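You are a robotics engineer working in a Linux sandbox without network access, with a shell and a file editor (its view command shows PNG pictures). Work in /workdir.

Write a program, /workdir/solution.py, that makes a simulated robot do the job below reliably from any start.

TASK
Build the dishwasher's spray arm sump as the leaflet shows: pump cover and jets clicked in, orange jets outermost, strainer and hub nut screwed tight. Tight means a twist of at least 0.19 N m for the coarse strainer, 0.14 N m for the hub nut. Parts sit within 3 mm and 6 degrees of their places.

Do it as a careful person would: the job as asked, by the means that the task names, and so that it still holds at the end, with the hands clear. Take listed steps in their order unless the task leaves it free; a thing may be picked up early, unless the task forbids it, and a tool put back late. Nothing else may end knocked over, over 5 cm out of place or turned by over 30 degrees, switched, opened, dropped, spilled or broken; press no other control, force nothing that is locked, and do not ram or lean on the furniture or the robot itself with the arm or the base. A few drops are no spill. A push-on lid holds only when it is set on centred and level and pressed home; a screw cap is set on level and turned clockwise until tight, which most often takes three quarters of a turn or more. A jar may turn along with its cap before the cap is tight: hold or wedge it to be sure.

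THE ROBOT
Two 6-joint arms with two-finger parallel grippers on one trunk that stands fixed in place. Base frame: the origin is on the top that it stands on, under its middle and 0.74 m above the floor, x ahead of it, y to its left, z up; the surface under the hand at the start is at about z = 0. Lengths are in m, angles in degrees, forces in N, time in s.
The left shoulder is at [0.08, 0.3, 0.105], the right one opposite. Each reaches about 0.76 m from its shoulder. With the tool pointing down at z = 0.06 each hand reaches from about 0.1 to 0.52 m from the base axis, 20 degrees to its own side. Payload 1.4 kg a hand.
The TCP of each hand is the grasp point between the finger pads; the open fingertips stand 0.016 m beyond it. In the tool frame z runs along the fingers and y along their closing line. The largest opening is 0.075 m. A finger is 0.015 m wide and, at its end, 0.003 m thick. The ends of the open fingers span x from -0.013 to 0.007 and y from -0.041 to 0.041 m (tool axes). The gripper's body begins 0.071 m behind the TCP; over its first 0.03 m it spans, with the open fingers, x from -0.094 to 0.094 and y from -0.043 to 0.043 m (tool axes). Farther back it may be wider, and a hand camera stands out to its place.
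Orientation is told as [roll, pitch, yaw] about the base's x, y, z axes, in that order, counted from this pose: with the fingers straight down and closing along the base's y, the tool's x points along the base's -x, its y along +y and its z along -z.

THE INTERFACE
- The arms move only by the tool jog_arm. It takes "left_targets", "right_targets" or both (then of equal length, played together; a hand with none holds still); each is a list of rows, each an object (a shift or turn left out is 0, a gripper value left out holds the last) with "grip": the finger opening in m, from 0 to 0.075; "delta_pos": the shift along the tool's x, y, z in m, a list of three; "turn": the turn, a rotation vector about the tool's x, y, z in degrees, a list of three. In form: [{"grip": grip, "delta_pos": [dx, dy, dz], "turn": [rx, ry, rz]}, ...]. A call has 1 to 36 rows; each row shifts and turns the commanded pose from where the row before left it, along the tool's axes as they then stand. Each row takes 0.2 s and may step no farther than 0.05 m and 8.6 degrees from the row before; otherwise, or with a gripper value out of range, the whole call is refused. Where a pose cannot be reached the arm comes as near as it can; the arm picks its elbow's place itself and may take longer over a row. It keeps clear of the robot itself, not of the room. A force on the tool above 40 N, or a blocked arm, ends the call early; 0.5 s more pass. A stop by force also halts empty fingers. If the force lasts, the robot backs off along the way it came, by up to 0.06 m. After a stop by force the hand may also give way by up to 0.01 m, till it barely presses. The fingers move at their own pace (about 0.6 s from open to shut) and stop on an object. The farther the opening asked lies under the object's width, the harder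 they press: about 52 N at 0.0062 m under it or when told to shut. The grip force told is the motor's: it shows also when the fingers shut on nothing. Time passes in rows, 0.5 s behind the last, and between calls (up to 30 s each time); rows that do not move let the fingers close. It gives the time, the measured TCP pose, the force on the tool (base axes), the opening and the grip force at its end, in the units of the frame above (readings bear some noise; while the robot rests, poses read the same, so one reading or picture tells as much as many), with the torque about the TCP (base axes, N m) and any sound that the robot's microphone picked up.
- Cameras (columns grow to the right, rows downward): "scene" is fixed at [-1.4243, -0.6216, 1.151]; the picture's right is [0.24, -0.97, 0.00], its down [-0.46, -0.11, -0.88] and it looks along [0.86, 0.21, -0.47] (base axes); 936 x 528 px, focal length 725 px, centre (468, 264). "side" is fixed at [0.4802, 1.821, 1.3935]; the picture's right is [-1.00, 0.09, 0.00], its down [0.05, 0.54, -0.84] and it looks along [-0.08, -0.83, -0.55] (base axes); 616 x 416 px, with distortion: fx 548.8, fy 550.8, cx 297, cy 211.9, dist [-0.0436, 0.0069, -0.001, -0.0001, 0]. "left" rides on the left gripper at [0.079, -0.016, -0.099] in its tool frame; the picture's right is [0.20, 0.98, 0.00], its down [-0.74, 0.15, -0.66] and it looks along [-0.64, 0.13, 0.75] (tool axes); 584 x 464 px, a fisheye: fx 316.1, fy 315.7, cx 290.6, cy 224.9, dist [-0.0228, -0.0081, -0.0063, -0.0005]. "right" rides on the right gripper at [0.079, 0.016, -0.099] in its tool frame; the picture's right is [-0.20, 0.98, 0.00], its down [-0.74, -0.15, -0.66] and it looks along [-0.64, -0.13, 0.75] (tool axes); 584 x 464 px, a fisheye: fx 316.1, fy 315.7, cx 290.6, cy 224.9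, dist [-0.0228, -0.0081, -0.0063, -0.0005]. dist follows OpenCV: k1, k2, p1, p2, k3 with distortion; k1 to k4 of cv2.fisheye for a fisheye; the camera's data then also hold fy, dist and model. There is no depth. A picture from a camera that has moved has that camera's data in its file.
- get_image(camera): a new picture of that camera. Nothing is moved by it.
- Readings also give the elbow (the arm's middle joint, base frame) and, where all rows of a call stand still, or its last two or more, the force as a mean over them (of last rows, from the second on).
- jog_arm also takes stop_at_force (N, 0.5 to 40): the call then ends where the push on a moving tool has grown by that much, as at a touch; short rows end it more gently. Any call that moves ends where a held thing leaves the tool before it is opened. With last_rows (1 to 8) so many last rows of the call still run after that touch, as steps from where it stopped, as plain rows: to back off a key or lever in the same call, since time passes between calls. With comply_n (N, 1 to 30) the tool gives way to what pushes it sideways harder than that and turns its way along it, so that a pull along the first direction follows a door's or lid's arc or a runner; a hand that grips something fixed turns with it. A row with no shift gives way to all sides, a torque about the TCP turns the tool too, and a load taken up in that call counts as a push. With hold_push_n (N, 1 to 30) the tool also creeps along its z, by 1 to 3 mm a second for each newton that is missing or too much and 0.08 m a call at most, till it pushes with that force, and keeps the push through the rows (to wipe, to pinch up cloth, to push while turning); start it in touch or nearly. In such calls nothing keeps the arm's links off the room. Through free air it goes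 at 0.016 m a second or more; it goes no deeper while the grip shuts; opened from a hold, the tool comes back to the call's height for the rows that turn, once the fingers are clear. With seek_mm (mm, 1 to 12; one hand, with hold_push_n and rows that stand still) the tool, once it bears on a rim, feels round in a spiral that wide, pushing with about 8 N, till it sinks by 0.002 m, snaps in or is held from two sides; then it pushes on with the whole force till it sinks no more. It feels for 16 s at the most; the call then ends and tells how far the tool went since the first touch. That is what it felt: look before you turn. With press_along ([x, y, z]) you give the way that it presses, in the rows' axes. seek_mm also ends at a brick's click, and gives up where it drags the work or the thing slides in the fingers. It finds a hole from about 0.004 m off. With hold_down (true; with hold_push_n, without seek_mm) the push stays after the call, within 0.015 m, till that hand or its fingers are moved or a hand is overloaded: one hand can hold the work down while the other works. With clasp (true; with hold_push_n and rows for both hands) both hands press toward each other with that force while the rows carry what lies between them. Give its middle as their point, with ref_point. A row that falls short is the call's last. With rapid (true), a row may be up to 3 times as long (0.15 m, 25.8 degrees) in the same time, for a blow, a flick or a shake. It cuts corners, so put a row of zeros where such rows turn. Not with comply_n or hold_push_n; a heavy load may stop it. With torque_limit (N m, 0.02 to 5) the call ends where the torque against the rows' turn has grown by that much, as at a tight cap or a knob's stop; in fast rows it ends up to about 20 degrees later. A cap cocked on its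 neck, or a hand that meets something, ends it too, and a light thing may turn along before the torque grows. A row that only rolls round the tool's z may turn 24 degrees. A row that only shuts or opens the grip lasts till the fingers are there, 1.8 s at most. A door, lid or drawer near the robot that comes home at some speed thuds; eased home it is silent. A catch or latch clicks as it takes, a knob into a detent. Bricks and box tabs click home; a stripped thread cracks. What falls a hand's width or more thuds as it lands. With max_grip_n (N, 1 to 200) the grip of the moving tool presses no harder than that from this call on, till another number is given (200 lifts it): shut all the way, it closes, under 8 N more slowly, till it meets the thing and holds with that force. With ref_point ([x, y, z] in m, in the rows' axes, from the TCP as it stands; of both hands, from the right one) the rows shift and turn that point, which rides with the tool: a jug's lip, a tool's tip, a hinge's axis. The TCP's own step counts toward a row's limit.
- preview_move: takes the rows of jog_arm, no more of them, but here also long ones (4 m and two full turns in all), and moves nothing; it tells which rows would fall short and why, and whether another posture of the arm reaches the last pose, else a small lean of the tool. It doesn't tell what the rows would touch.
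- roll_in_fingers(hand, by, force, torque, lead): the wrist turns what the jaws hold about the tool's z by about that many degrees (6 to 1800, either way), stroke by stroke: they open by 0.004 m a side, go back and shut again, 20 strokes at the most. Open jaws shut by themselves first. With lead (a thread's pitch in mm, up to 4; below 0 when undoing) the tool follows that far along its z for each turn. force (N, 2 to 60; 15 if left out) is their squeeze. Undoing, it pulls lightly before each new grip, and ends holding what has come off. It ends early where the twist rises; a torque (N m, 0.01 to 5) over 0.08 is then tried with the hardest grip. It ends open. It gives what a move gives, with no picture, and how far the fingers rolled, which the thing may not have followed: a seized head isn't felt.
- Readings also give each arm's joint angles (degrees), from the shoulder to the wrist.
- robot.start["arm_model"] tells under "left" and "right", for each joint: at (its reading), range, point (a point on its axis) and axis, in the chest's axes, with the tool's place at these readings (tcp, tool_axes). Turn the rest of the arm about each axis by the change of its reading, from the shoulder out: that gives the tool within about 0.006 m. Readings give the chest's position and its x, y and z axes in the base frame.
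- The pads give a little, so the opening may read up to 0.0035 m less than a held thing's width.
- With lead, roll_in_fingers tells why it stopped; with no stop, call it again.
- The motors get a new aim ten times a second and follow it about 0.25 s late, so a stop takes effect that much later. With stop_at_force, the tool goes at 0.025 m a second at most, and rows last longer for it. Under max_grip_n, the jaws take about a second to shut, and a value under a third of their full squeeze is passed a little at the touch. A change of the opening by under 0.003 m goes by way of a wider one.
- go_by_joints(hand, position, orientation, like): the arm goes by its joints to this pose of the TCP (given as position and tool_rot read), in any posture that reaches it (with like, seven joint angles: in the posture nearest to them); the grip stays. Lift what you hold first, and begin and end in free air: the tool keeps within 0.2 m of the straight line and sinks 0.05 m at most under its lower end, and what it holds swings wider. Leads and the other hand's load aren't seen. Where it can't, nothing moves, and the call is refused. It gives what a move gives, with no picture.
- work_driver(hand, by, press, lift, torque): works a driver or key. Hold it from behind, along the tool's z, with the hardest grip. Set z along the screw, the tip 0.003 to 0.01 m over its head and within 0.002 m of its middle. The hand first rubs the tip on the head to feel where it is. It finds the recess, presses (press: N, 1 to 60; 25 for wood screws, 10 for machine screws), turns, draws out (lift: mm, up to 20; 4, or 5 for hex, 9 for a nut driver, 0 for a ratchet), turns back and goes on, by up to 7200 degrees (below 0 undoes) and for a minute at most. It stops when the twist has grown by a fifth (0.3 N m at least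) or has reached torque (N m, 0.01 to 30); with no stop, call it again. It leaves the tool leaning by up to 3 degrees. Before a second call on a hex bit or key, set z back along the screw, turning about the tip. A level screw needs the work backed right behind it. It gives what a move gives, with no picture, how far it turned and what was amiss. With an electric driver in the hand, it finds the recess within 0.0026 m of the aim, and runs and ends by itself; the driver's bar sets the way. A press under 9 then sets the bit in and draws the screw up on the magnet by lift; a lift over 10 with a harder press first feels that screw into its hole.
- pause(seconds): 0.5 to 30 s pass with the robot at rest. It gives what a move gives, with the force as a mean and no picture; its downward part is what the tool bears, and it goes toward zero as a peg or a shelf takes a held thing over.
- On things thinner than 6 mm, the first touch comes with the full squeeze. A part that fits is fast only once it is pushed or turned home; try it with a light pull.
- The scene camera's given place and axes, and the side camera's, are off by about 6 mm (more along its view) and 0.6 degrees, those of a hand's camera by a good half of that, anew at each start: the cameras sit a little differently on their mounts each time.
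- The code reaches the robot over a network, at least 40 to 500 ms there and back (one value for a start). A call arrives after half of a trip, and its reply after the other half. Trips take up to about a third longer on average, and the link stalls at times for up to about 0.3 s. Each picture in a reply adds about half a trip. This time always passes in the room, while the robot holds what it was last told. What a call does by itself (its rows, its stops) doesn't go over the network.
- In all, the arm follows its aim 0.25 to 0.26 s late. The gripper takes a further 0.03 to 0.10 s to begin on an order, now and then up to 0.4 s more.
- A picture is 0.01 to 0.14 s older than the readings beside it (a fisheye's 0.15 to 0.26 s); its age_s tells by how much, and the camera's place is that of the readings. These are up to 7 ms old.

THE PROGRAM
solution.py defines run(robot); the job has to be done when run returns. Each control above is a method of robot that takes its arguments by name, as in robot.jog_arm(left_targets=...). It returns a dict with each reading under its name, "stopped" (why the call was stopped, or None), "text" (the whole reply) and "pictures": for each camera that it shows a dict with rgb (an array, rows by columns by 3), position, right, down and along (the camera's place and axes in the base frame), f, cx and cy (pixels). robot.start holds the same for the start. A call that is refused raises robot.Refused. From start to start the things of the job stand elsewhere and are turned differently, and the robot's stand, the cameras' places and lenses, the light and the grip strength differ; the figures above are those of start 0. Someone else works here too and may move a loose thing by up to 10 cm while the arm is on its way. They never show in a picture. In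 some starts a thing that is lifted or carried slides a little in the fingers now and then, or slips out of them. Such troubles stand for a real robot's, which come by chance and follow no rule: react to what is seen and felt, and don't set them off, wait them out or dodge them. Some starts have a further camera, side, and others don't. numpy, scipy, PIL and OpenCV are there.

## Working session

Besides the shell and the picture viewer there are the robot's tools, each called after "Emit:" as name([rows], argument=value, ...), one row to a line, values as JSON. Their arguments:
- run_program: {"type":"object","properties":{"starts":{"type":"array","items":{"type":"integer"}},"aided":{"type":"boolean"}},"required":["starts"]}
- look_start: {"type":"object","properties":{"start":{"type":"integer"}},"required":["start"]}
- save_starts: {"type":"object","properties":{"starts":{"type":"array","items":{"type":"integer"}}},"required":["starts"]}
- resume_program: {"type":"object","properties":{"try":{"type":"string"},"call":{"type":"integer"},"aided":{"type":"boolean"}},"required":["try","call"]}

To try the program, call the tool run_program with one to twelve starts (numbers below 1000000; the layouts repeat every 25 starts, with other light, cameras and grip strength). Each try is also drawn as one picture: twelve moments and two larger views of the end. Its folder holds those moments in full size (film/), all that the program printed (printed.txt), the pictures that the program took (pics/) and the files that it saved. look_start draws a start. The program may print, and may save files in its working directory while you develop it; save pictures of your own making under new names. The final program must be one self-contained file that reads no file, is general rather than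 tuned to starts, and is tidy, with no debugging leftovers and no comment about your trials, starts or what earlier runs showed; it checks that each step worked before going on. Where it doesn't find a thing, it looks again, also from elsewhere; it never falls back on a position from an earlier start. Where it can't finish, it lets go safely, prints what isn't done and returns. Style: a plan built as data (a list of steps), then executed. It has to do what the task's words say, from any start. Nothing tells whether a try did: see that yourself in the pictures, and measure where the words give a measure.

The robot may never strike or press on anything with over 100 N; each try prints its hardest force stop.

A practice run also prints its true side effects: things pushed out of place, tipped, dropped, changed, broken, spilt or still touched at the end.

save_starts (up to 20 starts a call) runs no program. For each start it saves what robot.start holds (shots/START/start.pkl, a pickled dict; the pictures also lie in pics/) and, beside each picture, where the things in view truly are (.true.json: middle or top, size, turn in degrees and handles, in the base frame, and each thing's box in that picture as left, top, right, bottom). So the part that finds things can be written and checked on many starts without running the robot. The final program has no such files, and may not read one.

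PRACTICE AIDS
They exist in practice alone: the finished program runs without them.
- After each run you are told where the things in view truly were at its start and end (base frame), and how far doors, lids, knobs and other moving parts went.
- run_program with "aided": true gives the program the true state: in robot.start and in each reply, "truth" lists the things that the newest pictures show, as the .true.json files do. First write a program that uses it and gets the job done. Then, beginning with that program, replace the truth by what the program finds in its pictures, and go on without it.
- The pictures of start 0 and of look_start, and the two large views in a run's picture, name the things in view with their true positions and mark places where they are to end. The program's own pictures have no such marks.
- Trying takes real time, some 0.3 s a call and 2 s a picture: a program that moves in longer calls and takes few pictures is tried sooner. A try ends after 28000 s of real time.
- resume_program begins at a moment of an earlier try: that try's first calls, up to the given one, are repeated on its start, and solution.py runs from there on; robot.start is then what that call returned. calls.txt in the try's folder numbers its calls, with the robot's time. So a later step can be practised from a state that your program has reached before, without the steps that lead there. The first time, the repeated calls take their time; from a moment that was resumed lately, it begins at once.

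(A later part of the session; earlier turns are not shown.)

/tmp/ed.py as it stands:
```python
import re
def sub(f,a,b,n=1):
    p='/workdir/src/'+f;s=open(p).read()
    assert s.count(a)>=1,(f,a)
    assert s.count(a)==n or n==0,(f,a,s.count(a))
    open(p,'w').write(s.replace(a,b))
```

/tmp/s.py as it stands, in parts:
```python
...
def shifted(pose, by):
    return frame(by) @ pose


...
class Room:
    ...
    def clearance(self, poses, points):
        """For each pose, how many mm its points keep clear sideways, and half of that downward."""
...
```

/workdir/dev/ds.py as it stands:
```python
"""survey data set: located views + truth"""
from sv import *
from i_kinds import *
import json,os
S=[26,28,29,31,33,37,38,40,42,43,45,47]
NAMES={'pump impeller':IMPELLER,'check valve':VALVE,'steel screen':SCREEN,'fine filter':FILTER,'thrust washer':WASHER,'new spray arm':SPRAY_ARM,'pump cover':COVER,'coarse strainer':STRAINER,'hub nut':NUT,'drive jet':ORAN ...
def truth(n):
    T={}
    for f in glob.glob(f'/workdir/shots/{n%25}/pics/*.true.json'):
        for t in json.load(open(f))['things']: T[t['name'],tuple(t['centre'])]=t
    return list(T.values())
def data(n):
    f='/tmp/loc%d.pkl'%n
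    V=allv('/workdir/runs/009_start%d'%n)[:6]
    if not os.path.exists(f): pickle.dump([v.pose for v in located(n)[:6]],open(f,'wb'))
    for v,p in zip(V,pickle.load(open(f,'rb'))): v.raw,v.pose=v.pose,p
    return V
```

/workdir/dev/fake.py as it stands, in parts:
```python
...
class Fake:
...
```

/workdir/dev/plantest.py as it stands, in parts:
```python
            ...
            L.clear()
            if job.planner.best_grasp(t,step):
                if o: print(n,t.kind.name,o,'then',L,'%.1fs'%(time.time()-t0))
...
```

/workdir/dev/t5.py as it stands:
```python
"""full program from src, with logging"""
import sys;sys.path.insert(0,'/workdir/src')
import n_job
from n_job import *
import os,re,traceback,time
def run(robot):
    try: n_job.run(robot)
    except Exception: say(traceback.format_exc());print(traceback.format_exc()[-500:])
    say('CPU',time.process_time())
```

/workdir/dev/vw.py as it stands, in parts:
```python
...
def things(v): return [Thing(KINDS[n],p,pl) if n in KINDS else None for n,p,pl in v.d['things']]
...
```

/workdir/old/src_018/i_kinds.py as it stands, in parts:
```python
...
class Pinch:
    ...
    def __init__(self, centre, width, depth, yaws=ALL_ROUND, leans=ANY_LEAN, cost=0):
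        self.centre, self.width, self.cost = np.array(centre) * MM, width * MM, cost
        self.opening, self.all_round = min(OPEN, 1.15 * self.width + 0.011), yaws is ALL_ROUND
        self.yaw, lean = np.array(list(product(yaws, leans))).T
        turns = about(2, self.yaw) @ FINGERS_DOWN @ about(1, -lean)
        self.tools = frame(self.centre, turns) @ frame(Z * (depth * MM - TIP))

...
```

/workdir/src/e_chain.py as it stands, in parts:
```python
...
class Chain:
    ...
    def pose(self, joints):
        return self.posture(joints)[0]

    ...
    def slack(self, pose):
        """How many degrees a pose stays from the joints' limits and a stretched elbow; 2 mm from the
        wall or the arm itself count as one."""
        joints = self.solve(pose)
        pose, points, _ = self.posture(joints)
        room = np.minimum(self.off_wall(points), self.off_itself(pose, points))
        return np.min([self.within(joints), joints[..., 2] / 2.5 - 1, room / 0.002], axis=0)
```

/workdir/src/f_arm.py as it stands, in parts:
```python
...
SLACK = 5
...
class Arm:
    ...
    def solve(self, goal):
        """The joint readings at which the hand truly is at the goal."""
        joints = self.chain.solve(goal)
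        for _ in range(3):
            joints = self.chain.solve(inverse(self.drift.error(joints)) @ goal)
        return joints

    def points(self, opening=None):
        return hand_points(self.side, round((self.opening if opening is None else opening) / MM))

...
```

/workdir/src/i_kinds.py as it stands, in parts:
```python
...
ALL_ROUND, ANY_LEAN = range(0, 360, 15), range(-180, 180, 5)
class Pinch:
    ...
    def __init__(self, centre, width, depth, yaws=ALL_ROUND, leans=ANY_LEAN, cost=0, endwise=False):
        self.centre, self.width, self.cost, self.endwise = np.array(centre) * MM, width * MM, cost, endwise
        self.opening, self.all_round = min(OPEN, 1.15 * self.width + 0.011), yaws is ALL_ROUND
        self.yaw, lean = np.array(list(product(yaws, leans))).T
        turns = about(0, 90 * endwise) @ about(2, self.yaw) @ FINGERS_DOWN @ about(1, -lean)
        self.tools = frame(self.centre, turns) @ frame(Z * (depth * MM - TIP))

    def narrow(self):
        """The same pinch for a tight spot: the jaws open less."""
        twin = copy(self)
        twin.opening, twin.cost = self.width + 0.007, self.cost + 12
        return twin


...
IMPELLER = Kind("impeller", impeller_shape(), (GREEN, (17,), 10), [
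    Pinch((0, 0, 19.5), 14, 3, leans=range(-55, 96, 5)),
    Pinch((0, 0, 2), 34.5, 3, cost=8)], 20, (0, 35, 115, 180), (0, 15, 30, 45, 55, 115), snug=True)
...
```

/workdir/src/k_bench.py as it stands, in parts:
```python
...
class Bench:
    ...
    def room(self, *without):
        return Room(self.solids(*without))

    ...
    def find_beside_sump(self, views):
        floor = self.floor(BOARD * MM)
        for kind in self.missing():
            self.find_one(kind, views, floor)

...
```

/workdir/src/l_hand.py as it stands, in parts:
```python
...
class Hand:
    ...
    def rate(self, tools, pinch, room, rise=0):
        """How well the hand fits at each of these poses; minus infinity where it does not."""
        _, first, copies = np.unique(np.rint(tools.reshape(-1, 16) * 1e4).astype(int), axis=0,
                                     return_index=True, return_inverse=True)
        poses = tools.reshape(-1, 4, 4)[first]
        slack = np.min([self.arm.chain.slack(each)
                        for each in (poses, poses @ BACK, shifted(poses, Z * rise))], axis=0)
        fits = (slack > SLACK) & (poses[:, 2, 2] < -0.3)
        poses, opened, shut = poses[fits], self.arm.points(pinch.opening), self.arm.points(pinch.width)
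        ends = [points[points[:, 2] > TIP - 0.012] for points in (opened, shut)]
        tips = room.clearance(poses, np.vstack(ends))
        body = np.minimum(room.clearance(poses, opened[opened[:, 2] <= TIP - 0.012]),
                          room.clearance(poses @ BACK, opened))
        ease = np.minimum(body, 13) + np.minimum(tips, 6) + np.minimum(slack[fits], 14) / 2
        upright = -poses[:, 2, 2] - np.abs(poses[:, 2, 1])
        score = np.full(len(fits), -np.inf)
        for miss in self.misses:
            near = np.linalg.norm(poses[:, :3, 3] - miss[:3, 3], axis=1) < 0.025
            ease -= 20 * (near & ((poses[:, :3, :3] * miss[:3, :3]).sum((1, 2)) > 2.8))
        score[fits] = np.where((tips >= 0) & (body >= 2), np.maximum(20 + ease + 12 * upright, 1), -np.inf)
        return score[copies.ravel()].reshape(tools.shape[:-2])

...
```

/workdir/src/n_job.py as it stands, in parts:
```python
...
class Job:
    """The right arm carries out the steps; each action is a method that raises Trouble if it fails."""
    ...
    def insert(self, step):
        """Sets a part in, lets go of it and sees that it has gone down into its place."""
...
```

```bash
cd /workdir; sed -i 's/if job.planner.best_grasp(t,step):/if not (t.kind.stands and k<2 and angle_between(t.pose[:3,2],Z)>60) and job.planner.best_grasp(t,step):/' dev/plantest.py; cat > /tmp/q.py <<'E'
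import sys;sys.path.insert(0,'/workdir/dev')
from ds import *
from fake import Fake
from n_job import *
job=Job(Fake(0));b=job.bench;V=data(40)
for t in b.things[1:]: t.pose=J
b.located=True;b.find_beside_sump(V)
t=b.one(IMPELLER);room=b.room(t);ch=job.arm.chain
print(t.middle*1000,t.pose[:3,2])
for p in [q for w in IMPELLER.pinches for q in (w,w.narrow())]:
    P=t.pose@p.tools
    s=[ch.slack(e) for e in (P,P@BACK,shifted(P,Z*.015))];sl=np.min(s,0);down=P[:,2,2]<-0.3
    op=job.arm.points(p.opening);sh=job.arm.points(p.width)
    tips=room.clearance(P,np.vstack([q[q[:,2]>TIP-.012] for q in (op,sh)]));body=np.minimum(room.clearance(P,op[op[:,2]<=TIP-.012]),room.clearance(P@BACK,op))
    print(p.width,len(P),'down',down.sum(),'slack',((sl>5)&down).sum(),'clear',(down&(tips>=0)&(body>=2)).sum(),'both',((sl>5)&down&(tips>=0)&(body>=2)).sum())
    k=np.where(down&(tips>=0)&(body>=2))[0]
    for i in k[np.argsort(-sl[k])][:4]: print('  clear',sl[i].round(1),P[i,:3,2].round(2),P[i,:3,1].round(2),ch.solve(P[i]).round(),tips[i],body[i],[float(x[i].round(1)) for x in s])
    k=np.where(down&(sl>5))[0]
    for i in k[np.argsort(-np.minimum(tips,body)[k])][:3]: print('  reach',sl[i].round(1),P[i,:3,2].round(2),P[i,:3,1].round(2),ch.solve(P[i]).round(),tips[i],body[i])
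E
cd /tmp; python3 /tmp/q.py; cd /workdir; sed -n '/===== insert impeller 0/,/===== click/p' runs/017_start115/dev.txt | grep -E "^grasp|  lay|TROUBLE|find imp|TRUE.*err|option|SLID|^seat" | grep -vE "look" | cut -c1-150
```

```text
[ 207.5 -313.9   20.4] [-0.7 -0.   0.7]
0.014 744 down 553 slack 0 clear 45 both 0
  clear 3.6 [-0.2  0.2 -1. ] [0.2 1.  0.2] [-15.  -0. 116.  79.   9.   6.] 9 13 [3.6, 7.7, 4.5]
  clear 3.1 [-0.1  0.4 -0.9] [0.4 0.9 0.3] [-26.   3. 116.  79.  18.   9.] 9 9 [3.1, 6.7, 3.8]
  clear 3.0 [-0.2 -0.  -1. ] [-0.  1.  0.] [ -4.  -2. 116.  78.  -1.   4.] 9 13 [3.0, 7.5, 4.1]
  clear 1.6 [-0.   0.6 -0.8] [0.5 0.7 0.5] [-36.   7. 117.  80.  26.  11.] 13 6 [1.6, 4.7, 2.0]
0.014 744 down 553 slack 0 clear 46 both 0
  clear 3.6 [-0.2  0.2 -1. ] [0.2 1.  0.2] [-15.  -0. 116.  79.   9.   6.] 9 13 [3.6, 7.7, 4.5]
  clear 3.1 [-0.1  0.4 -0.9] [0.4 0.9 0.3] [-26.   3. 116.  79.  18.   9.] 9 9 [3.1, 6.7, 3.8]
  clear 3.0 [-0.2 -0.  -1. ] [-0.  1.  0.] [ -4.  -2. 116.  78.  -1.   4.] 9 13 [3.0, 7.5, 4.1]
  clear 1.6 [-0.   0.6 -0.8] [0.5 0.7 0.5] [-36.   7. 117.  80.  26.  11.] 13 6 [1.6, 4.7, 2.0]
0.0345 1728 down 666 slack 37 clear 4 both 0
  clear -56.1 [-0.1 -0.  -1. ] [ 0. -1. -0.] [  -6.  -26.  133.   81.   -1. -174.] 2 6 [-55.9, -56.1, -55.9]
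  clear -56.9 [-0.2 -0.  -1. ] [ 0. -1. -0.] [  -5.  -20.  129.   83.   -1. -175.] 0 6 [-56.7, -56.9, -56.7]
  clear -57.5 [-0.3 -0.  -0.9] [ 0. -1. -0.] [  -5.  -14.  126.   86.   -1. -175.] 0 6 [-57.3, -57.5, -57.3]
  clear -58.1 [-0.4 -0.  -0.9] [ 0. -1. -0.] [  -4.   -9.  122.   89.   -2. -176.] 0 9 [-57.8, -58.1, -57.8]
  reach 5.1 [ 0.1  0.9 -0.4] [0.7 0.3 0.7] [-47.  38. 108.  90.  41.  23.] -1 -1
  reach 6.5 [-0.1  0.8 -0.6] [0.6 0.5 0.6] [-40.  32. 107.  88.  33.  18.] -1 -1
  reach 7.4 [-0.1  0.8 -0.6] [0.6 0.5 0.6] [-41.  27. 110.  85.  34.  16.] -1 -1
0.0345 1728 down 666 slack 37 clear 4 both 0
  clear -56.1 [-0.1 -0.  -1. ] [ 0. -1. -0.] [  -6.  -26.  133.   81.   -1. -174.] 2 9 [-55.9, -56.1, -55.9]
  clear -56.9 [-0.2 -0.  -1. ] [ 0. -1. -0.] [  -5.  -20.  129.   83.   -1. -175.] 0 9 [-56.7, -56.9, -56.7]
  clear -57.5 [-0.3 -0.  -0.9] [ 0. -1. -0.] [  -5.  -14.  126.   86.   -1. -175.] 0 9 [-57.3, -57.5, -57.3]
  clear -58.1 [-0.4 -0.  -0.9] [ 0. -1. -0.] [  -4.   -9.  122.   89.   -2. -176.] 0 9 [-57.8, -58.1, -57.8]
  reach 5.1 [ 0.1  0.9 -0.4] [0.7 0.3 0.7] [-47.  38. 108.  90.  41.  23.] -1 -1
  reach 6.5 [-0.1  0.8 -0.6] [0.6 0.5 0.6] [-40.  32. 107.  88.  33.  18.] -1 -1
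  reach 7.4 [-0.1  0.8 -0.6] [0.6 0.5 0.6] [-41.  27. 110.  85.  34.  16.] -1 -1
  option 14.00 11 0 36.72 -inf
  option 14.00 11 0 26.72 -inf
  lay 177.26 True [130.0 -112.5 16.0] axis [25.9 -0.0 96.6]
grasp impeller width 14.00 tool z [-25.5 -4.2 -96.6] joints [-1.3 -1.2 116.5 79.4 -2.7 0.8]
  sight impeller 0.57 48 by [-0.3 0.2 0.1] [-0.4 -1.0 -2.1] at [200.1 -312.6 21.9] TRUE [209.0 -314.0 20.0] tilt 48 yaw 148.0 err [-8.6 1.2 1.8]
  sight impeller 0.55 43 by [0.0 0.2 0.4] [-0.2 -1.2 -0.1] at [200.1 -312.5 22.3] TRUE [209.0 -314.0 20.0] tilt 48 yaw 148.0 err [-8.9 1.4 1.9]
  sight impeller 0.54 37 by [0.1 0.2 0.2] [0.1 -1.6 0.1] at [200.2 -312.2 22.4] TRUE [209.0 -314.0 20.0] tilt 48 yaw 148.0 err [-8.9 1.5 2.3]
  find impeller [75.0 133.4 135.7 -118.7 14.5 0.5]
    TRUE [135.0 -123.0 12.0] tilt 0 yaw -22.0 err [0.7 4.3 2.5]
  option 14.00 189 170 58.00 58.00
  option 34.50 88 0 43.53 -inf
grasp impeller width 14.00 tool z [-0.9 0.2 -100.0] joints [79.7 -13.5 123.4 70.0 0.5 85.3]
  sight impeller 0.71 62 by [1.1 -0.1 -0.0] [-0.0 -0.1 -0.0] at [136.8 -118.7 14.4] TRUE [135.0 -123.0 12.0] tilt 0 yaw -22.0 err [0.7 4.3 2.5]
  sight impeller 0.75 61 by [0.1 -0.8 -1.3] [-0.0 0.0 -0.0] at [136.9 -119.5 13.2] TRUE [135.0 -123.0 12.0] tilt 0 yaw -22.0 err [1.8 4.3 2.4]
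  sight impeller 0.73 55 by [-0.3 0.9 0.1] [0.2 0.0 0.0] at [136.6 -118.6 13.3] TRUE [135.0 -123.0 12.0] tilt 0 yaw -22.0 err [1.9 3.5 1.2]
seat 57.66 joints [4.4 30.1 67.8 81.8 0.1 -52.0]
  sight impeller 0.62 42 by [-0.5 0.9 0.3] [-0.0 0.0 -0.0] at [432.2 -236.1 38.3] TRUE [436.0 -227.0 38.0] tilt 0 yaw 127.0 err [-3.3 -10.0 0.0]
```

```bash
cd /workdir; cat > /tmp/e1.py <<'E'
import sys;sys.path.insert(0,'/tmp')
from ed import sub
sub('i_kinds.py','''        """The same pinch for a tight spot: the jaws open less."""
        twin = copy(self)
        twin.opening, twin.cost = self.width + 0.007, self.cost + 12
''','''        """The same pinch for a tight spot: the jaws open less, and the arm comes nearer its limits."""
        twin = copy(self)
        twin.opening, twin.slack, twin.cost = self.width + 0.007, SLACK / 2, self.cost + 12
''')
sub('i_kinds.py','''        self.centre, self.width, self.cost, self.endwise = np.array(centre) * MM, width * MM, cost, endwise
        self.opening, self.all_round = min(OPEN, 1.15 * self.width + 0.011), yaws is ALL_ROUND
''','''        self.centre, self.width, self.cost = np.array(centre) * MM, width * MM, cost
        self.opening, self.slack = min(OPEN, 1.15 * self.width + 0.011), SLACK
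        self.all_round, self.endwise = yaws is ALL_ROUND, endwise
''')
sub('l_hand.py','fits = (slack > SLACK) &','fits = (slack > pinch.slack) &')
sub('l_hand.py','ease = np.minimum(body, 13) + np.minimum(tips, 6) + np.minimum(slack[fits], 14) / 2','ease = np.minimum(body, 13) + np.minimum(tips, 6) + np.interp(slack[fits], (0, SLACK, 14), (-16, 2.5, 7))')
E
python3 /tmp/e1.py;  (dev/py plantest.py 26,28,29,31,33,37 > /tmp/p1.txt 2>&1 &) ; dev/py plantest.py 38,40,42,43,45,47 > /tmp/p2.txt 2>&1; sleep 20; cat /tmp/p1.txt /tmp/p2.txt | sed 's/  */ /g; s/then \[.*//; s/, /\n     /g' | cut -c1-420
```

```text
26 coarse strainer ['axis [ 0.1 -1. 0.1] lay 151.93 True [130.0 -112.5 26.1] axis [49.7 -86.1 10.5] w60 pick z [ 0.3 -0.1 -0.9] put z [ 0.1 -0.1 -1. ]'
     'axis [ 0.5 -0.9 0.1] lay 180.58 True [130.0 -112.5 30.1] axis [0.0 0.0 100.0] w55 pick z [-0.4 0.4 -0.8] put z [ 0.7 0.2 -0.6]'] 
26 hub nut ['axis [-0. 0. -1.] lay 167.67 True [130.0 -112.5 16.0] axis [96.6 25.9 0.0] w32 pick z [ 0.7 -0.2 -0.7] put z [ 0.7 0.2 -0.7]'
     'axis [1. 0.3 0. ] lay 179.41 True [317.5 55.0 28.9] axis [0.0 0.0 100.0] w32 pick z [-0.6 -0.1 -0.8] put z [ 0.8 -0. -0.6]'] 
29 coarse strainer ['axis [-0. -1. 0.2] lay 155.41 True [140.0 -82.5 26.1] axis [-70.3 -70.3 10.5] w60 pick z [ 0.4 -0.2 -0.9] put z [-0.1 -0.1 -1. ]'
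     'axis [-0.7 -0.7 0.1] lay 180.86 True [290.0 75.0 48.1] axis [0.0 0.0 100.0] w55 pick z [ 0.4 0.3 -0.8] put z [ 0.7 -0.2 -0.6]'] 
33 impeller ['axis [ 0.1 -0.9 -0.5] lay 145.82 True [317.5 55.0 38.9] axis [81.9 0.0 57.4] w34 pick z [ 0.2 0.2 -0.9] put z [ 0.8 -0. -0.6]'] 
38 coarse strainer ['axis [-0. -1. 0.1] lay 176.63 True [425.0 -427.5 44.3] axis [49.7 86.1 10.5] w55 pick z [ 0.1 -0.3 -0.9] put z [ 0.1 0.2 -1. ]'
     'axis [0.5 0.9 0.1] lay 178.60 True [425.0 -427.5 44.3] axis [-49.7 -86.1 10.5] w55 pick z [ 0. 0. -1.] put z [-0. -0. -1.]'] 
38 hub nut ['axis [ 0.1 1. -0. ] lay 175.55 True [425.0 -427.5 34.1] axis [-100.0 0.0 0.0] w32 pick z [-0.1 -0.5 -0.9] put z [ 0.5 0. -0.9]'
     'axis [-1. 0. 0.] lay 177.93 True [425.0 -427.5 34.1] axis [-100.0 0.0 0.0] w32 pick z [ 0.1 0. -1. ] put z [ 0.1 0. -1. ]'] 
40 impeller ['axis [-0.7 -0. 0.7] lay 153.02 True [307.5 62.5 30.0] axis [0.0 0.0 100.0] w14 pick z [-0.2 -0. -1. ] put z [ 0.8 -0. -0.6]'] 
42 hub nut ['axis [-0.9 0.4 0. ] lay 177.93 True [425.0 -427.5 34.1] axis [-100.0 0.0 0.0] w32 pick z [ 0.1 -0. -1. ] put z [ 0.1 0. -1. ]'
     'axis [-1. 0. 0.] lay 177.93 True [425.0 -427.5 34.1] axis [-100.0 0.0 0.0] w32 pick z [ 0.1 0. -1. ] put z [ 0.1 0. -1. ]'] 
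43 hub nut ['axis [ 0. -0. -1.] lay 149.32 True [130.0 -112.5 17.5] axis [93.3 25.0 -25.9] w32 pick z [-0.3 0.3 -0.9] put z [ 0.7 0.2 -0.6]'
     'axis [ 1. 0.3 -0. ] lay 179.41 True [317.5 55.0 28.9] axis [0.0 0.0 100.0] w32 pick z [-0.6 -0.1 -0.8] put z [ 0.8 0. -0.6]'] 
45 coarse strainer ['axis [ 0. -1. 0.1] lay 173.95 True [425.0 -427.5 44.3] axis [49.7 86.1 10.5] w55 pick z [-0.1 -0.5 -0.9] put z [ 0.2 0.4 -0.9]'
     'axis [0.5 0.9 0.1] lay 178.60 True [425.0 -427.5 44.3] axis [-49.7 -86.1 10.5] w55 pick z [ 0. 0. -1.] put z [-0. -0. -1.]'] 
47 pump cover ['axis [-0.3 0. 0.9] lay 181.15 True [317.5 55.0 31.8] axis [0.0 0.0 100.0] w55 pick z [ 0.2 0.3 -0.9] put z [ 0.3 -0.1 -0.9]'] 
```

```bash
cd /workdir; X='^  miss|spot |  tilt |confirm |option|sump (True|False)|^  hold|^    c' W=150 dev/ar 018_start166 1 175 0 | tail -62
```

```text
 probe got -2.50 -0.02 [0 0 0]
 down -0.02
===== click blue jet 0
grasp blue jet width 15.40 tool z [8.8 -33.9 -93.7] joints [-9.8 -16.9 121.1 67.1 -18.6 -63.8]
 look 660 0.83 167 moved [-0.3 1.3 0.2] [0.1 0.1 0.4] 
 sight blue jet 0.95 41 by [0.3 -0.5 -0.3] [-0.7 -0.2 -0] at [261.4 -354.9 34] TRUE [265 -355 33] tilt 0 yaw -90 err [-3.9 0.7 1.3]
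 look 662 0.78 119 moved [-1.4 -0 -0] [0 0.3 0.1] 
 sight blue jet 0.94 41 by [0.1 -0.7 -0.3] [-0.6 -0.3 -0] at [261.4 -355.6 33.7] TRUE [265 -355 33] tilt 0 yaw -90 err [-3.6 0.1 1]
 look 665 0.74 98 moved [0.6 -0.3 0.3] [-0 -0.1 -0.1] 
 sight blue jet 0.93 41 by [0 -0.3 0.2] [-0.4 -0.2 -0] at [261.5 -355.9 33.8] TRUE [265 -355 33] tilt 0 yaw -90 err [-3.6 -0.6 0.7]
 look 669 0.64 44 moved [0.9 0.4 0.4] [0 -0.2 0.1] TRUE [265 -354 50] tilt 1 yaw -89 err [-2.4 -2.1 0.8]
seat 50.43 joints [32.6 32.3 44.2 82.4 -12.6 -29.4]
 look 671 0.81 84 moved [-0.8 1.4 -0.1] [0.1 0 0.2] TRUE [462 -71 176] tilt 3 yaw -13 err [-3.4 2.1 -1.4]
 sight spray arm 0.85 179 by [0.1 0.4 0.1] [-0.2 -0 -0.4] at [459.5 -158.1 123] TRUE [462 -159 124] tilt 0 yaw -90 err [-2.7 0.5 -1.1]
 seat off [-0.1 -2.8 41] [0.1 -0.6 -0.1]
 look 677 0.76 95 moved [-0.3 -0.6 -0.6] [-0.1 0.2 -0.1] TRUE [462 -68 149] tilt 2 yaw -13 err [-3.8 1.7 -1.8]
 sight spray arm 0.75 140 by [-0.1 0.4 0.1] [-0 0 -0.1] at [459.4 -157.7 123.1] TRUE [462 -159 124] tilt 0 yaw -90 err [-2.5 0.9 -1]
 seat off [-1 -0.6 13.5] [-0.1 1 0.4]
 look 680 0.74 93 moved [0.2 -0.1 0.3] [-0 -0 0] TRUE [462 -68 149] tilt 2 yaw -13 err [-3.6 1.9 -1.3]
 sight spray arm 0.74 137 by [-0 -0.1 -0.1] [0 0 -0] at [459.4 -157.8 123] TRUE [462 -159 124] tilt 0 yaw -90 err [-2.6 1.3 -0.9]
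 seat off [-0.7 -0.3 14.1] [0.1 0.6 0.5]
 probe got 2 3.68 [0 0 0]
 probe got -2.50 -0.54 [0 0 0]
 down -0.54
 look 696 0.78 93 moved [-0.9 -1.5 -1.2] [-0.3 0.3 -0] TRUE [463 -67 158] tilt 3 yaw -12 err [-3.8 1.6 -1.5]
 sight spray arm 0.79 148 by [0.3 -0.3 0.1] [0.1 -0 -0.2] at [459.7 -158.1 123] TRUE [462 -159 124] tilt 0 yaw -90 err [-2.6 1.2 -1]
 seat off [-0.3 0.8 22.7] [0.5 -0.6 1.6]
 look 700 0.76 92 moved [0.3 0.9 0.8] [0.2 -0.2 0] TRUE [462 -67 151] tilt 2 yaw -11 err [-2.9 1.5 -1.6]
 sight spray arm 0.74 128 by [-0.3 -0.3 0.1] [0 0 0.1] at [459.5 -158.4 123.1] TRUE [462 -159 124] tilt 0 yaw -90 err [-2.3 0.9 -1]
 seat off [-0.1 0.8 15.5] [-0.6 0.7 2.7]
 probe got 2 1.67 [-0.7 0.7 0]
 probe got -2.50 -1.97 [-0.7 0.7 0]
 down -1.97
 look 715 0.88 53 moved [1.4 0.4 2.1] [0.3 -0.5 -0.1] TRUE [483 -53 165] tilt 3 yaw -12 err [-2.7 2.1 -0.7]
 sight spray arm 0.82 130 by [0.1 0 -0.1] [0.1 0 -1.3] at [459.5 -158.4 123] TRUE [462 -159 124] tilt 0 yaw -92 err [-2.5 0.6 -0.9]
 seat off [19.1 15.7 30.4] [0.7 -0.8 2.8]
 look 718 0.76 104 moved [-1 0.8 -1] [-0.1 0.2 0.2] TRUE [464 -68 149] tilt 2 yaw -18 err [-3.5 1.9 -0.9]
 sight spray arm 0.74 150 by [0 0 0.2] [-0.1 0 -0.1] at [459.6 -158.4 123.2] TRUE [462 -159 124] tilt 0 yaw -92 err [-2.5 0.6 -1]
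 seat off [-1.2 0.3 14.1] [-0.1 1 -3.3]
 probe got 2 5.14 [0.1 -1.4 0]
 probe got -2.50 4.15 [0.1 -1.4 0]
 pressed -2.91
 down -2.91
 look 736 0.75 102 moved [-0.6 0.2 0.1] [-0 0.1 0] TRUE [462 -69 160] tilt 3 yaw -24 err [-2.9 2.8 -0.5]
 sight spray arm 0.86 180 by [-0.4 0.4 -0] [-0.2 -0 0.8] at [459.2 -157.9 123.2] TRUE [462 -160 124] tilt 0 yaw -91 err [-2.4 1.6 -0.8]
 seat off [-0.7 -0 25.7] [1.6 0.2 -10.3]
 look 743 0.79 105 moved [-1 -0.4 -1.4] [-0.2 0.3 0] TRUE [463 -67 150] tilt 1 yaw -16 err [-4 1.4 -2.5]
 sight spray arm 0.83 164 by [-0 0 0.1] [0 -0.1 -0.1] at [459.1 -157.9 123.3] TRUE [462 -160 124] tilt 0 yaw -91 err [-2.8 2.1 -0.8]
 seat off [-1.4 0 13.7] [-1.1 2.6 -2.1]
TROUBLE the blue jet does not go in 
```

```bash
cd /workdir; grep -n "" runs/018_start166/dev.txt | awk -F: '$0~/ c68[0-9] | c69[0-5] | c70[1-9] | c71[0-4] /' | sed -E 's/^[0-9]+://; s/\.0([] ])/\1/g; s/ T\[[^]]*\]//' | cut -c1-200; echo; sed -n '/===== click blue jet 2/,/===== align/p' runs/018_start166/dev.txt | grep -E "^grasp|^seat|probe|pressed|down|heard|seat off" | cut -c1-170;  sed -n '/===== click blue jet 1/,/===== click blue jet 2/p' runs/018_start166/dev.txt | grep -E "^grasp|^seat|probe|pressed|down|heard" | cut -c1-170
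```

```text
    c681 r t1119 [454.3 -66 162.2] w14.3 g35 F [7 5.3 3.8] lag [0.3 -1.1 1.5 -1.3 0.6 0.3]  
    c682 r t1120 [454.2 -66 154.8] w14.3 g35 F [7.7 4 3.6] lag [0.3 -1 -0.3 -0.1 0.5 0.7]  
    c683 r t1122 [454.3 -65.7 161.4] w14.3 g35 F [6.8 5.2 4.8] lag [0.3 -1 0.9 -0.8 0.5 0.7]  
    c684 r t1124 [453.6 -66.2 152] w14.3 g36 F [5.8 3 3.3] lag [0.3 -1.1 1.1 -1.2 0.4 0.8]  
    c685 r t1125 [454.4 -65.6 147.8] w14.3 g36 F [7.7 4.6 3.5] lag [0.2 -1.3 1.5 -1.2 0.6 0.9]  
    c686 r t1127 [453.9 -65.8 144.5] w14.3 g35 F [4.3 3 6.6] lag [0.2 0.9 1.4 1.6 0.9 0.8]  
    c687 r t1128 [454.4 -65.6 144.9] w14.3 g35 F [-1.1 -1.8 2.9] lag [0.3 0.9 0.8 0.6 0.6 0.6]  
    c688 r t1130 [453.8 -64.9 142.8] w14.3 g36 F [0.3 -0.2 15.6] lag [0.1 5.3 3.8 4.9 1.7 0.5]  
    c689 r t1131 [453.9 -65 144.1] w14.3 g36 F [-0.9 0.3 4.5] lag [0.3 1.2 1 0.8 0.7 0.6]  
    c690 r t1134 [453.1 -65.3 140.6] w14.3 g35 F [-0.1 -0.3 19.3] lag [0.1 7 4.7 6.5 2.1 0.4]  
    c691 r t1134 [453.4 -65.2 143] w14.3 g35 F [-0.4 -1.1 4.5] lag [0.2 1.3 1.1 1 0.8 0.5]  
    c692 r t1137 [452.2 -65.5 138.3] w14.3 g35 F [-2 -1.5 21.9] lag [0.1 7.8 5.6 7.2 2.5 0.3]  
    c693 r t1138 [453.4 -64.8 143.2] w14.3 g36 F [-1.6 -0.8 4.2] lag [0.2 1.6 1.2 1.2 0.8 0.4]  
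    c694 r t1139 [454.8 -64.5 144.6] w14.3 g35 F [-1.9 -2.1 3.2] lag [0.2 0.9 1 0.5 0.7 0.4]  
    c695 r t1141 [455.3 -63.9 172.6] w14.3 g36 F [-7.3 -5.7 -5.8] lag [0.2 1.6 -0.9 0.9 0.7 0.4]  
    c701 r t1148 [455 -65.2 161.6] w14.3 g35 F [-4.6 -4.2 -2.7] lag [0.2 1.2 -0.7 0.7 0.5 -0.7]  
    c702 r t1148 [454.2 -65.4 161] w14.3 g35 F [-3.5 -2.8 -1.7] lag [0.1 1.4 -1.1 1.2 0.6 -0.7]  
    c703 r t1150 [454.6 -65.3 150.5] w14.3 g35 F [-5.7 -4.7 -3.8] lag [0.2 0.5 1.7 -0.2 0.5 -0.7]  
    c704 r t1152 [454.9 -64.9 146.9] w14.3 g35 F [-7.4 -5.1 -2.1] lag [0.2 1.1 1.7 -0.2 0.5 -0.8]  
    c705 r t1154 [454.8 -64.8 144.3] w14.3 g35 F [-4.7 -3.4 3.9] lag [0.2 2.7 2.9 1 1 -0.8]  
    c706 r t1155 [455.1 -64.6 146.7] w14.3 g35 F [-7.8 -4.6 -3.7] lag [0.1 1 1.3 0.3 0.7 -0.6]  
    c707 r t1157 [454.1 -64.8 141.8] w14.3 g35 F [1.3 1.1 16.4] lag [0.2 4.8 4.7 2.8 1.8 -0.7]  
    c708 r t1158 [454.5 -64.6 144.8] w14.3 g35 F [-4.6 -3.4 0] lag [0.2 1.2 1.3 0.3 0.7 -0.6]  
    c709 r t1160 [453.3 -64.7 140] w14.3 g36 F [-2.9 -2.6 17.4] lag [0 5.9 6.4 2.9 2.3 -0.8]  
    c710 r t1161 [454.7 -63.9 146] w14.3 g35 F [-6.8 -6.1 -3] lag [0.1 0.7 2.6 -0.3 0.9 -0.4]  
    c711 r t1163 [453 -64.9 138.9] w14.3 g35 F [-2.5 -1.8 20.1] lag [0.1 6.7 7.3 2.8 2.8 -0.8]  
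    c712 r t1164 [454.5 -64 146] w14.3 g36 F [-7.3 -6 -4.6] lag [0.2 0.7 2.8 -0.4 0.7 -0.5]  
    c713 r t1165 [455.2 -63.5 148.6] w14.3 g35 F [-4.9 -4.2 -2.2] lag [0.1 0 2.5 -1.4 0.6 -0.4]  
    c714 r t1167 [475.7 -50.4 178.8] w14.3 g35 F [-3.6 -2.7 -1.2] lag [0.2 -0 3.1 -0.8 0.7 -0.4]  

seat 50.90 joints [32.9 30.5 47.3 80.5 -11.3 -26.5]
  seat off [-3.2 0.3 33.8] [1.8 1.1 -0.7]
  seat off [0.9 1.1 18.2] [-0.1 -0.5 -4.6]
  seat off [-0.8 -0.5 14.3] [-0.4 -0.1 -5.7]
  seat off [-1.6 0.2 14.1] [-0.7 -0.4 -6.4]
  probe got 2 4.18 [-0.0 0.0 0.0]
  probe got -2.50 -1.60 [-0.0 0.0 0.0]
  down -1.60
    c858 r t1379 [451.5 -64.4 144.0] w14.8 g36 F [-4.9 -4.2 4.2] T[-0.01 0.00 0.06] lag [0.0 2.9 2.1 2.0 0.1 -0.8]  heard: snap
    c860 r t1381 [452.2 -64.0 146.2] w14.8 g36 F [-4.7 -5.0 -0.8] T[-0.04 0.00 0.04] lag [-0.0 1.1 1.1 0.4 0.3 -0.5]  heard: pop
  seat off [1.8 2.4 22.8] [-0.3 -0.9 -11.0]
  seat off [-1.7 -0.3 16.0] [-2.2 0.8 -9.4]
  probe got 2 5.76 [-0.2 -1.0 0.0]
  pressed 3.75
  probe got -2.50 3.47 [-0.2 -1.0 0.0]
    c881 r t1408 [452.7 -63.8 145.6] w14.8 g35 F [0.1 -0.1 6.6] T[-0.12 -0.02 0.02] lag [-0.4 2.8 1.6 2.2 1.4 -1.1]  heard: snap
  pressed -2.57
  down -2.57
seat 50.19 joints [28.3 32.8 43.3 82.9 12.3 29.4]
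  probe got 2 8.13 [0.0 0.0 0.0]
  pressed 6.38
  down -2.28
  probe got 2 3.43 [-1.0 -0.3 0.0]
  probe got -2.50 0.33 [-1.0 -0.3 0.0]
  down 0.33
    c786 r t1285 [452.6 -67.0 145.1] w14.3 g36 F [-3.3 -1.3 3.8] T[-0.05 -0.10 0.01] lag [0.0 2.9 0.2 2.4 -0.6 -0.6]  heard: snap
    c787 r t1286 [452.3 -67.3 145.0] w14.3 g36 F [-3.9 -1.7 1.3] T[0.02 -0.01 0.04] lag [-0.0 1.3 0.1 0.9 -0.5 -0.5]  heard: pop
    c788 r t1288 [452.6 -68.1 142.1] w14.3 g35 F [-3.8 -1.4 14.2] T[-0.11 -0.12 0.08] lag [-0.1 5.4 3.4 3.7 -1.1 -0.5]  heard: snap
    c789 r t1289 [452.2 -68.3 143.4] w14.3 g36 F [0.5 1.9 7.3] T[-0.06 -0.01 0.01] lag [-0.0 1.6 0.7 1.3 -0.6 -0.5]  heard: pop
    c792 r t1295 [451.7 -70.4 135.9] w14.7 g35 F [-2.5 0.7 23.4] T[-0.19 -0.21 -0.01] lag [-0.1 8.1 4.9 5.9 -1.6 -0.2]  heard: snap
    c793 r t1296 [453.6 -69.2 142.3] w14.8 g35 F [5.5 4.0 10.5] T[-0.09 0.02 0.00] lag [0.0 2.1 1.1 1.5 -0.5 -0.2]  heard: pop
  probe got 2 7.44 [1.3 -0.6 0.0]
  pressed -2.81
  down -2.81
```

```bash
cd /workdir && ls && wc -l src/*.py && cat solution.py && cat dev/build
```

```text
dev
old
pics
runs
shots
solution.py
src
start0
   103 src/a_geometry.py
   172 src/b_shapes.py
    60 src/c_gripper.py
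   224 src/d_matching.py
    33 src/devlog.py
    96 src/e_chain.py
   303 src/f_arm.py
   125 src/g_parts.py
    39 src/h_room.py
   163 src/i_kinds.py
   114 src/j_finding.py
   198 src/k_bench.py
   228 src/l_hand.py
   125 src/m_choosing.py
   371 src/n_job.py
  2354 total
import sys;sys.path.insert(0,'/workdir/dev')
from t5 import run
#!/usr/bin/env python3
"""build [out]: concatenates src into one file"""
import re,sys,glob
text=''
for k in 'abcdehfgijklmn':
    part=''.join(l for l in open(glob.glob('/workdir/src/%s_*.py'%k)[0]) if not l.rstrip().endswith('# DEV'))
    text+=part.strip('\n')+'\n\n\n'
text=re.sub(r'\n{4,}','\n\n\n',text).rstrip('\n')+'\n'
open(sys.argv[1] if len(sys.argv)>1 else '/workdir/solution.py','w').write(text)
print(text.count('\n'),'lines; longest',max(map(len,text.split('\n'))))
```

```bash
cd /workdir && cat src/m_choosing.py
```

```text
from l_hand import *  # DEV


# ---------------------------------------------------------------- choosing grasps

def both_ends(here, there):
    return np.minimum(here, there) + (here + there) / 4


class Planner:
    """Chooses how to hold a part, so that it can be taken from where it lies to where it goes."""

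    def __init__(self, hand):
        self.hand, self.bench = hand, hand.bench

    def seats(self, step):
        turns = about(2, np.array(step.yaws))
        seats = [self.bench.one(kind).pose @ frame(np.array(at) * MM, turns) for kind, at in step.seat.items()]
        return frame(np.mean(seats, axis=0)[:, :3, 3], seats[0][:, :3, :3])

    def rate_seats(self, step, tools, pinch, room):
        """For each yaw of the seat and each of these grasps, how well the part can be set in."""
        seats = self.seats(step)
        free = room.clearance(shifted(seats, Z * step.gates[0] * MM), np.vstack(step.kind.pieces)) >= 9
        score = np.full((len(seats), len(tools)), -np.inf)
        score[free] = self.hand.rate(shifted(seats[free], Z * step.rest * MM)[:, None] @ tools, pinch, room, step.rise)
        return score

    def grasps(self, thing, room):
        """For each of its pinches, the grasps by which a part can be picked up, with their ratings."""
        if thing is self.bench.held:
            yield self.bench.pinch, inverse(self.bench.hold)[None], np.array([60])
            return
        for wide in thing.kind.pinches:
            for pinch in (wide, wide.narrow()):
                here = self.hand.rate(thing.pose @ pinch.tools, pinch, room, 0.015)
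                if (here > 0).any():
                    yield pinch, pinch.tools[here > 0], np.maximum(here[here > 0] - pinch.cost, 1)
                if (here > 0).mean() > 0.05:
                    break

    def best_grasp(self, thing, step):
        """The pinch and the hand's pose on the part that suit both ends of its way, or None."""
        room, options = self.bench.room(thing), []
        for pinch, tools, here in self.grasps(thing, room):
            there = self.rate_seats(step, tools, pinch, room).max(0)
            score = both_ends(here, there)
            options.append((score.max(), pinch, tools[score.argmax()]))
            say('  option', pinch.width * 1000, len(tools), (there > 0).sum(), here[score.argmax()], there[score.argmax()])  # DEV
        score, *grasp = max(options, key=lambda option: option[0], default=(0,))
        return grasp if score > 0 else None

    def free_spots(self, room):
        """A few level places within easy reach that lie far from all things and from each other."""
        heights = room.height(GRID)
        away = GRID - self.hand.arm.chain.base
        level = (cv2.dilate(heights, None) == cv2.erode(heights, None)) & (heights < (BOARD + 1) * MM)
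        space = cv2.distanceTransform(level.astype(np.uint8), cv2.DIST_L2, 5) * CELL
        space *= (np.abs(np.linalg.norm(away, axis=-1) - 0.32) < 0.12) & (np.abs(bearing(away) - 10) < 60)
        for _ in range(4):
            cell = np.unravel_index(space.argmax(), space.shape)
            if space[cell] > 0.035:
                yield GRID[cell] + Z * heights[cell]
            space[np.linalg.norm(GRID - GRID[cell], axis=-1) < 0.09] = 0

    def best_lay(self, thing, step):
        """How to set a part down anew: whether it can then be taken to its seat, the pose to set
        it down in, and the grasp for that."""
        kind, room, options = thing.kind, self.bench.room(thing), []
        grasps, toward = list(self.grasps(thing, room)), about(2, np.array(ALL_ROUND))
        onward = [(pinch, pinch.tools[pinch.yaw % 180 == 0]) for pinch in kind.pinches if pinch.all_round]
        onward = [(pinch, tools[self.rate_seats(step, tools, pinch, room).max(0) > 0]) for pinch, tools in onward]
        for spot, tilt in product(self.free_spots(room), {sign * lay for lay in kind.lays for sign in (-1, 1)}):
            stands = kind.stands and abs(tilt) < 60
            settled = 0 if stands else np.sign(tilt) * min(kind.tilts, key=lambda rest: abs(rest - 90))
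            lying = kind.resting(spot, toward @ about(1, settled))
            helps = np.full(len(lying), stands)
            for pinch, tools in () if stands else onward:
                helps |= (self.hand.rate(lying[:, None] @ tools, pinch, room, 0.015) > 35).any(1)
            worth = 100 * helps - 0.4 * abs(tilt - settled) - 0.1 * abs(settled)
            for pinch, tools, here in grasps:
                square = about(2, 90 - bearing(tools[:, :3, 0 if pinch.endwise else 1]))
                poses = kind.resting(spot, (toward @ about(1, tilt))[:, None] @ square)
                clear = room.clearance(shifted(poses[:, 0], Z * 0.008), np.vstack(kind.pieces)) >= 9
                score = both_ends(here, self.hand.rate(poses @ tools, pinch, room, 0.015))
                score = np.where(clear[:, None], score + worth[:, None], -np.inf)
                turn, grasp = np.unravel_index(score.argmax(), score.shape)
                options.append((score.max(), helps[turn], poses[turn, grasp], (pinch, tools[grasp])))
        score, *lay = max(options, key=lambda option: option[0], default=(0,))
        if score <= 0:
            raise Trouble(f"the {kind.name} cannot be taken hold of where it lies")
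        say('  lay', score, lay[0], carry(lay[1], kind.middle) * 1000, 'axis', lay[1][:3, 2] * 100)  # DEV
        return lay

    def best_stroke(self, thing, pivot, degrees):
        """The grasp from which a seated part can be turned by the most of so many degrees."""
        room, options = self.bench.room(thing), []
        for pinch in thing.kind.pinches[:2]:
            score = self.hand.rate(thing.pose @ pinch.tools, pinch, room)
            tools, score = pinch.tools[score > 0], score[score > 0]
            if len(tools):
                reach = self.hand.stroke(thing.pose @ tools, pinch, room, pivot, degrees)
                best = (reach + score).argmax()
                options.append((reach[best] + score[best], reach[best], pinch, tools[best]))
        _, reach, *grasp = max(options, key=lambda option: option[0], default=(0, 0))
        if not reach:
            raise Trouble(f"the hand has no room to turn the {thing.kind.name}")
        return reach * np.sign(degrees), grasp

    def best_push(self, thing, degrees):
        """Where the fingertips touch the spray arm's side, to swing it by the most of so many degrees."""
        hand, pivot, sense = self.hand, thing.middle, np.sign(degrees)
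        points = carry(POKE.tools, hand.arm.points(POKE.opening))
        beside = np.where(points[..., 2] < thing.kind.height, sense * points[..., 1], -1).max(1)
        tools = shifted(POKE.tools, -Y * sense * (beside[:, None] + ARM_SIDE * MM))
        tools = np.vstack([tools, turn_about(np.zeros(3), Z * 180) @ tools])
        starts = turn_about(pivot, -Z * sense * RUN_UP) @ thing.pose @ tools
        score = hand.rate(starts, POKE, self.bench.room(), 0.02)
        tools, score = tools[score > 0], score[score > 0]
        if len(tools):
            reach = hand.stroke(thing.pose @ tools, POKE, self.bench.room(thing, *self.bench.jets()), pivot, degrees)
            best = np.argmax((reach + score) * (reach > 0))
            if reach[best]:
                return tools[best], reach[best] * sense
        raise Trouble(f"the hand has no room to push the {thing.kind.name}")
```

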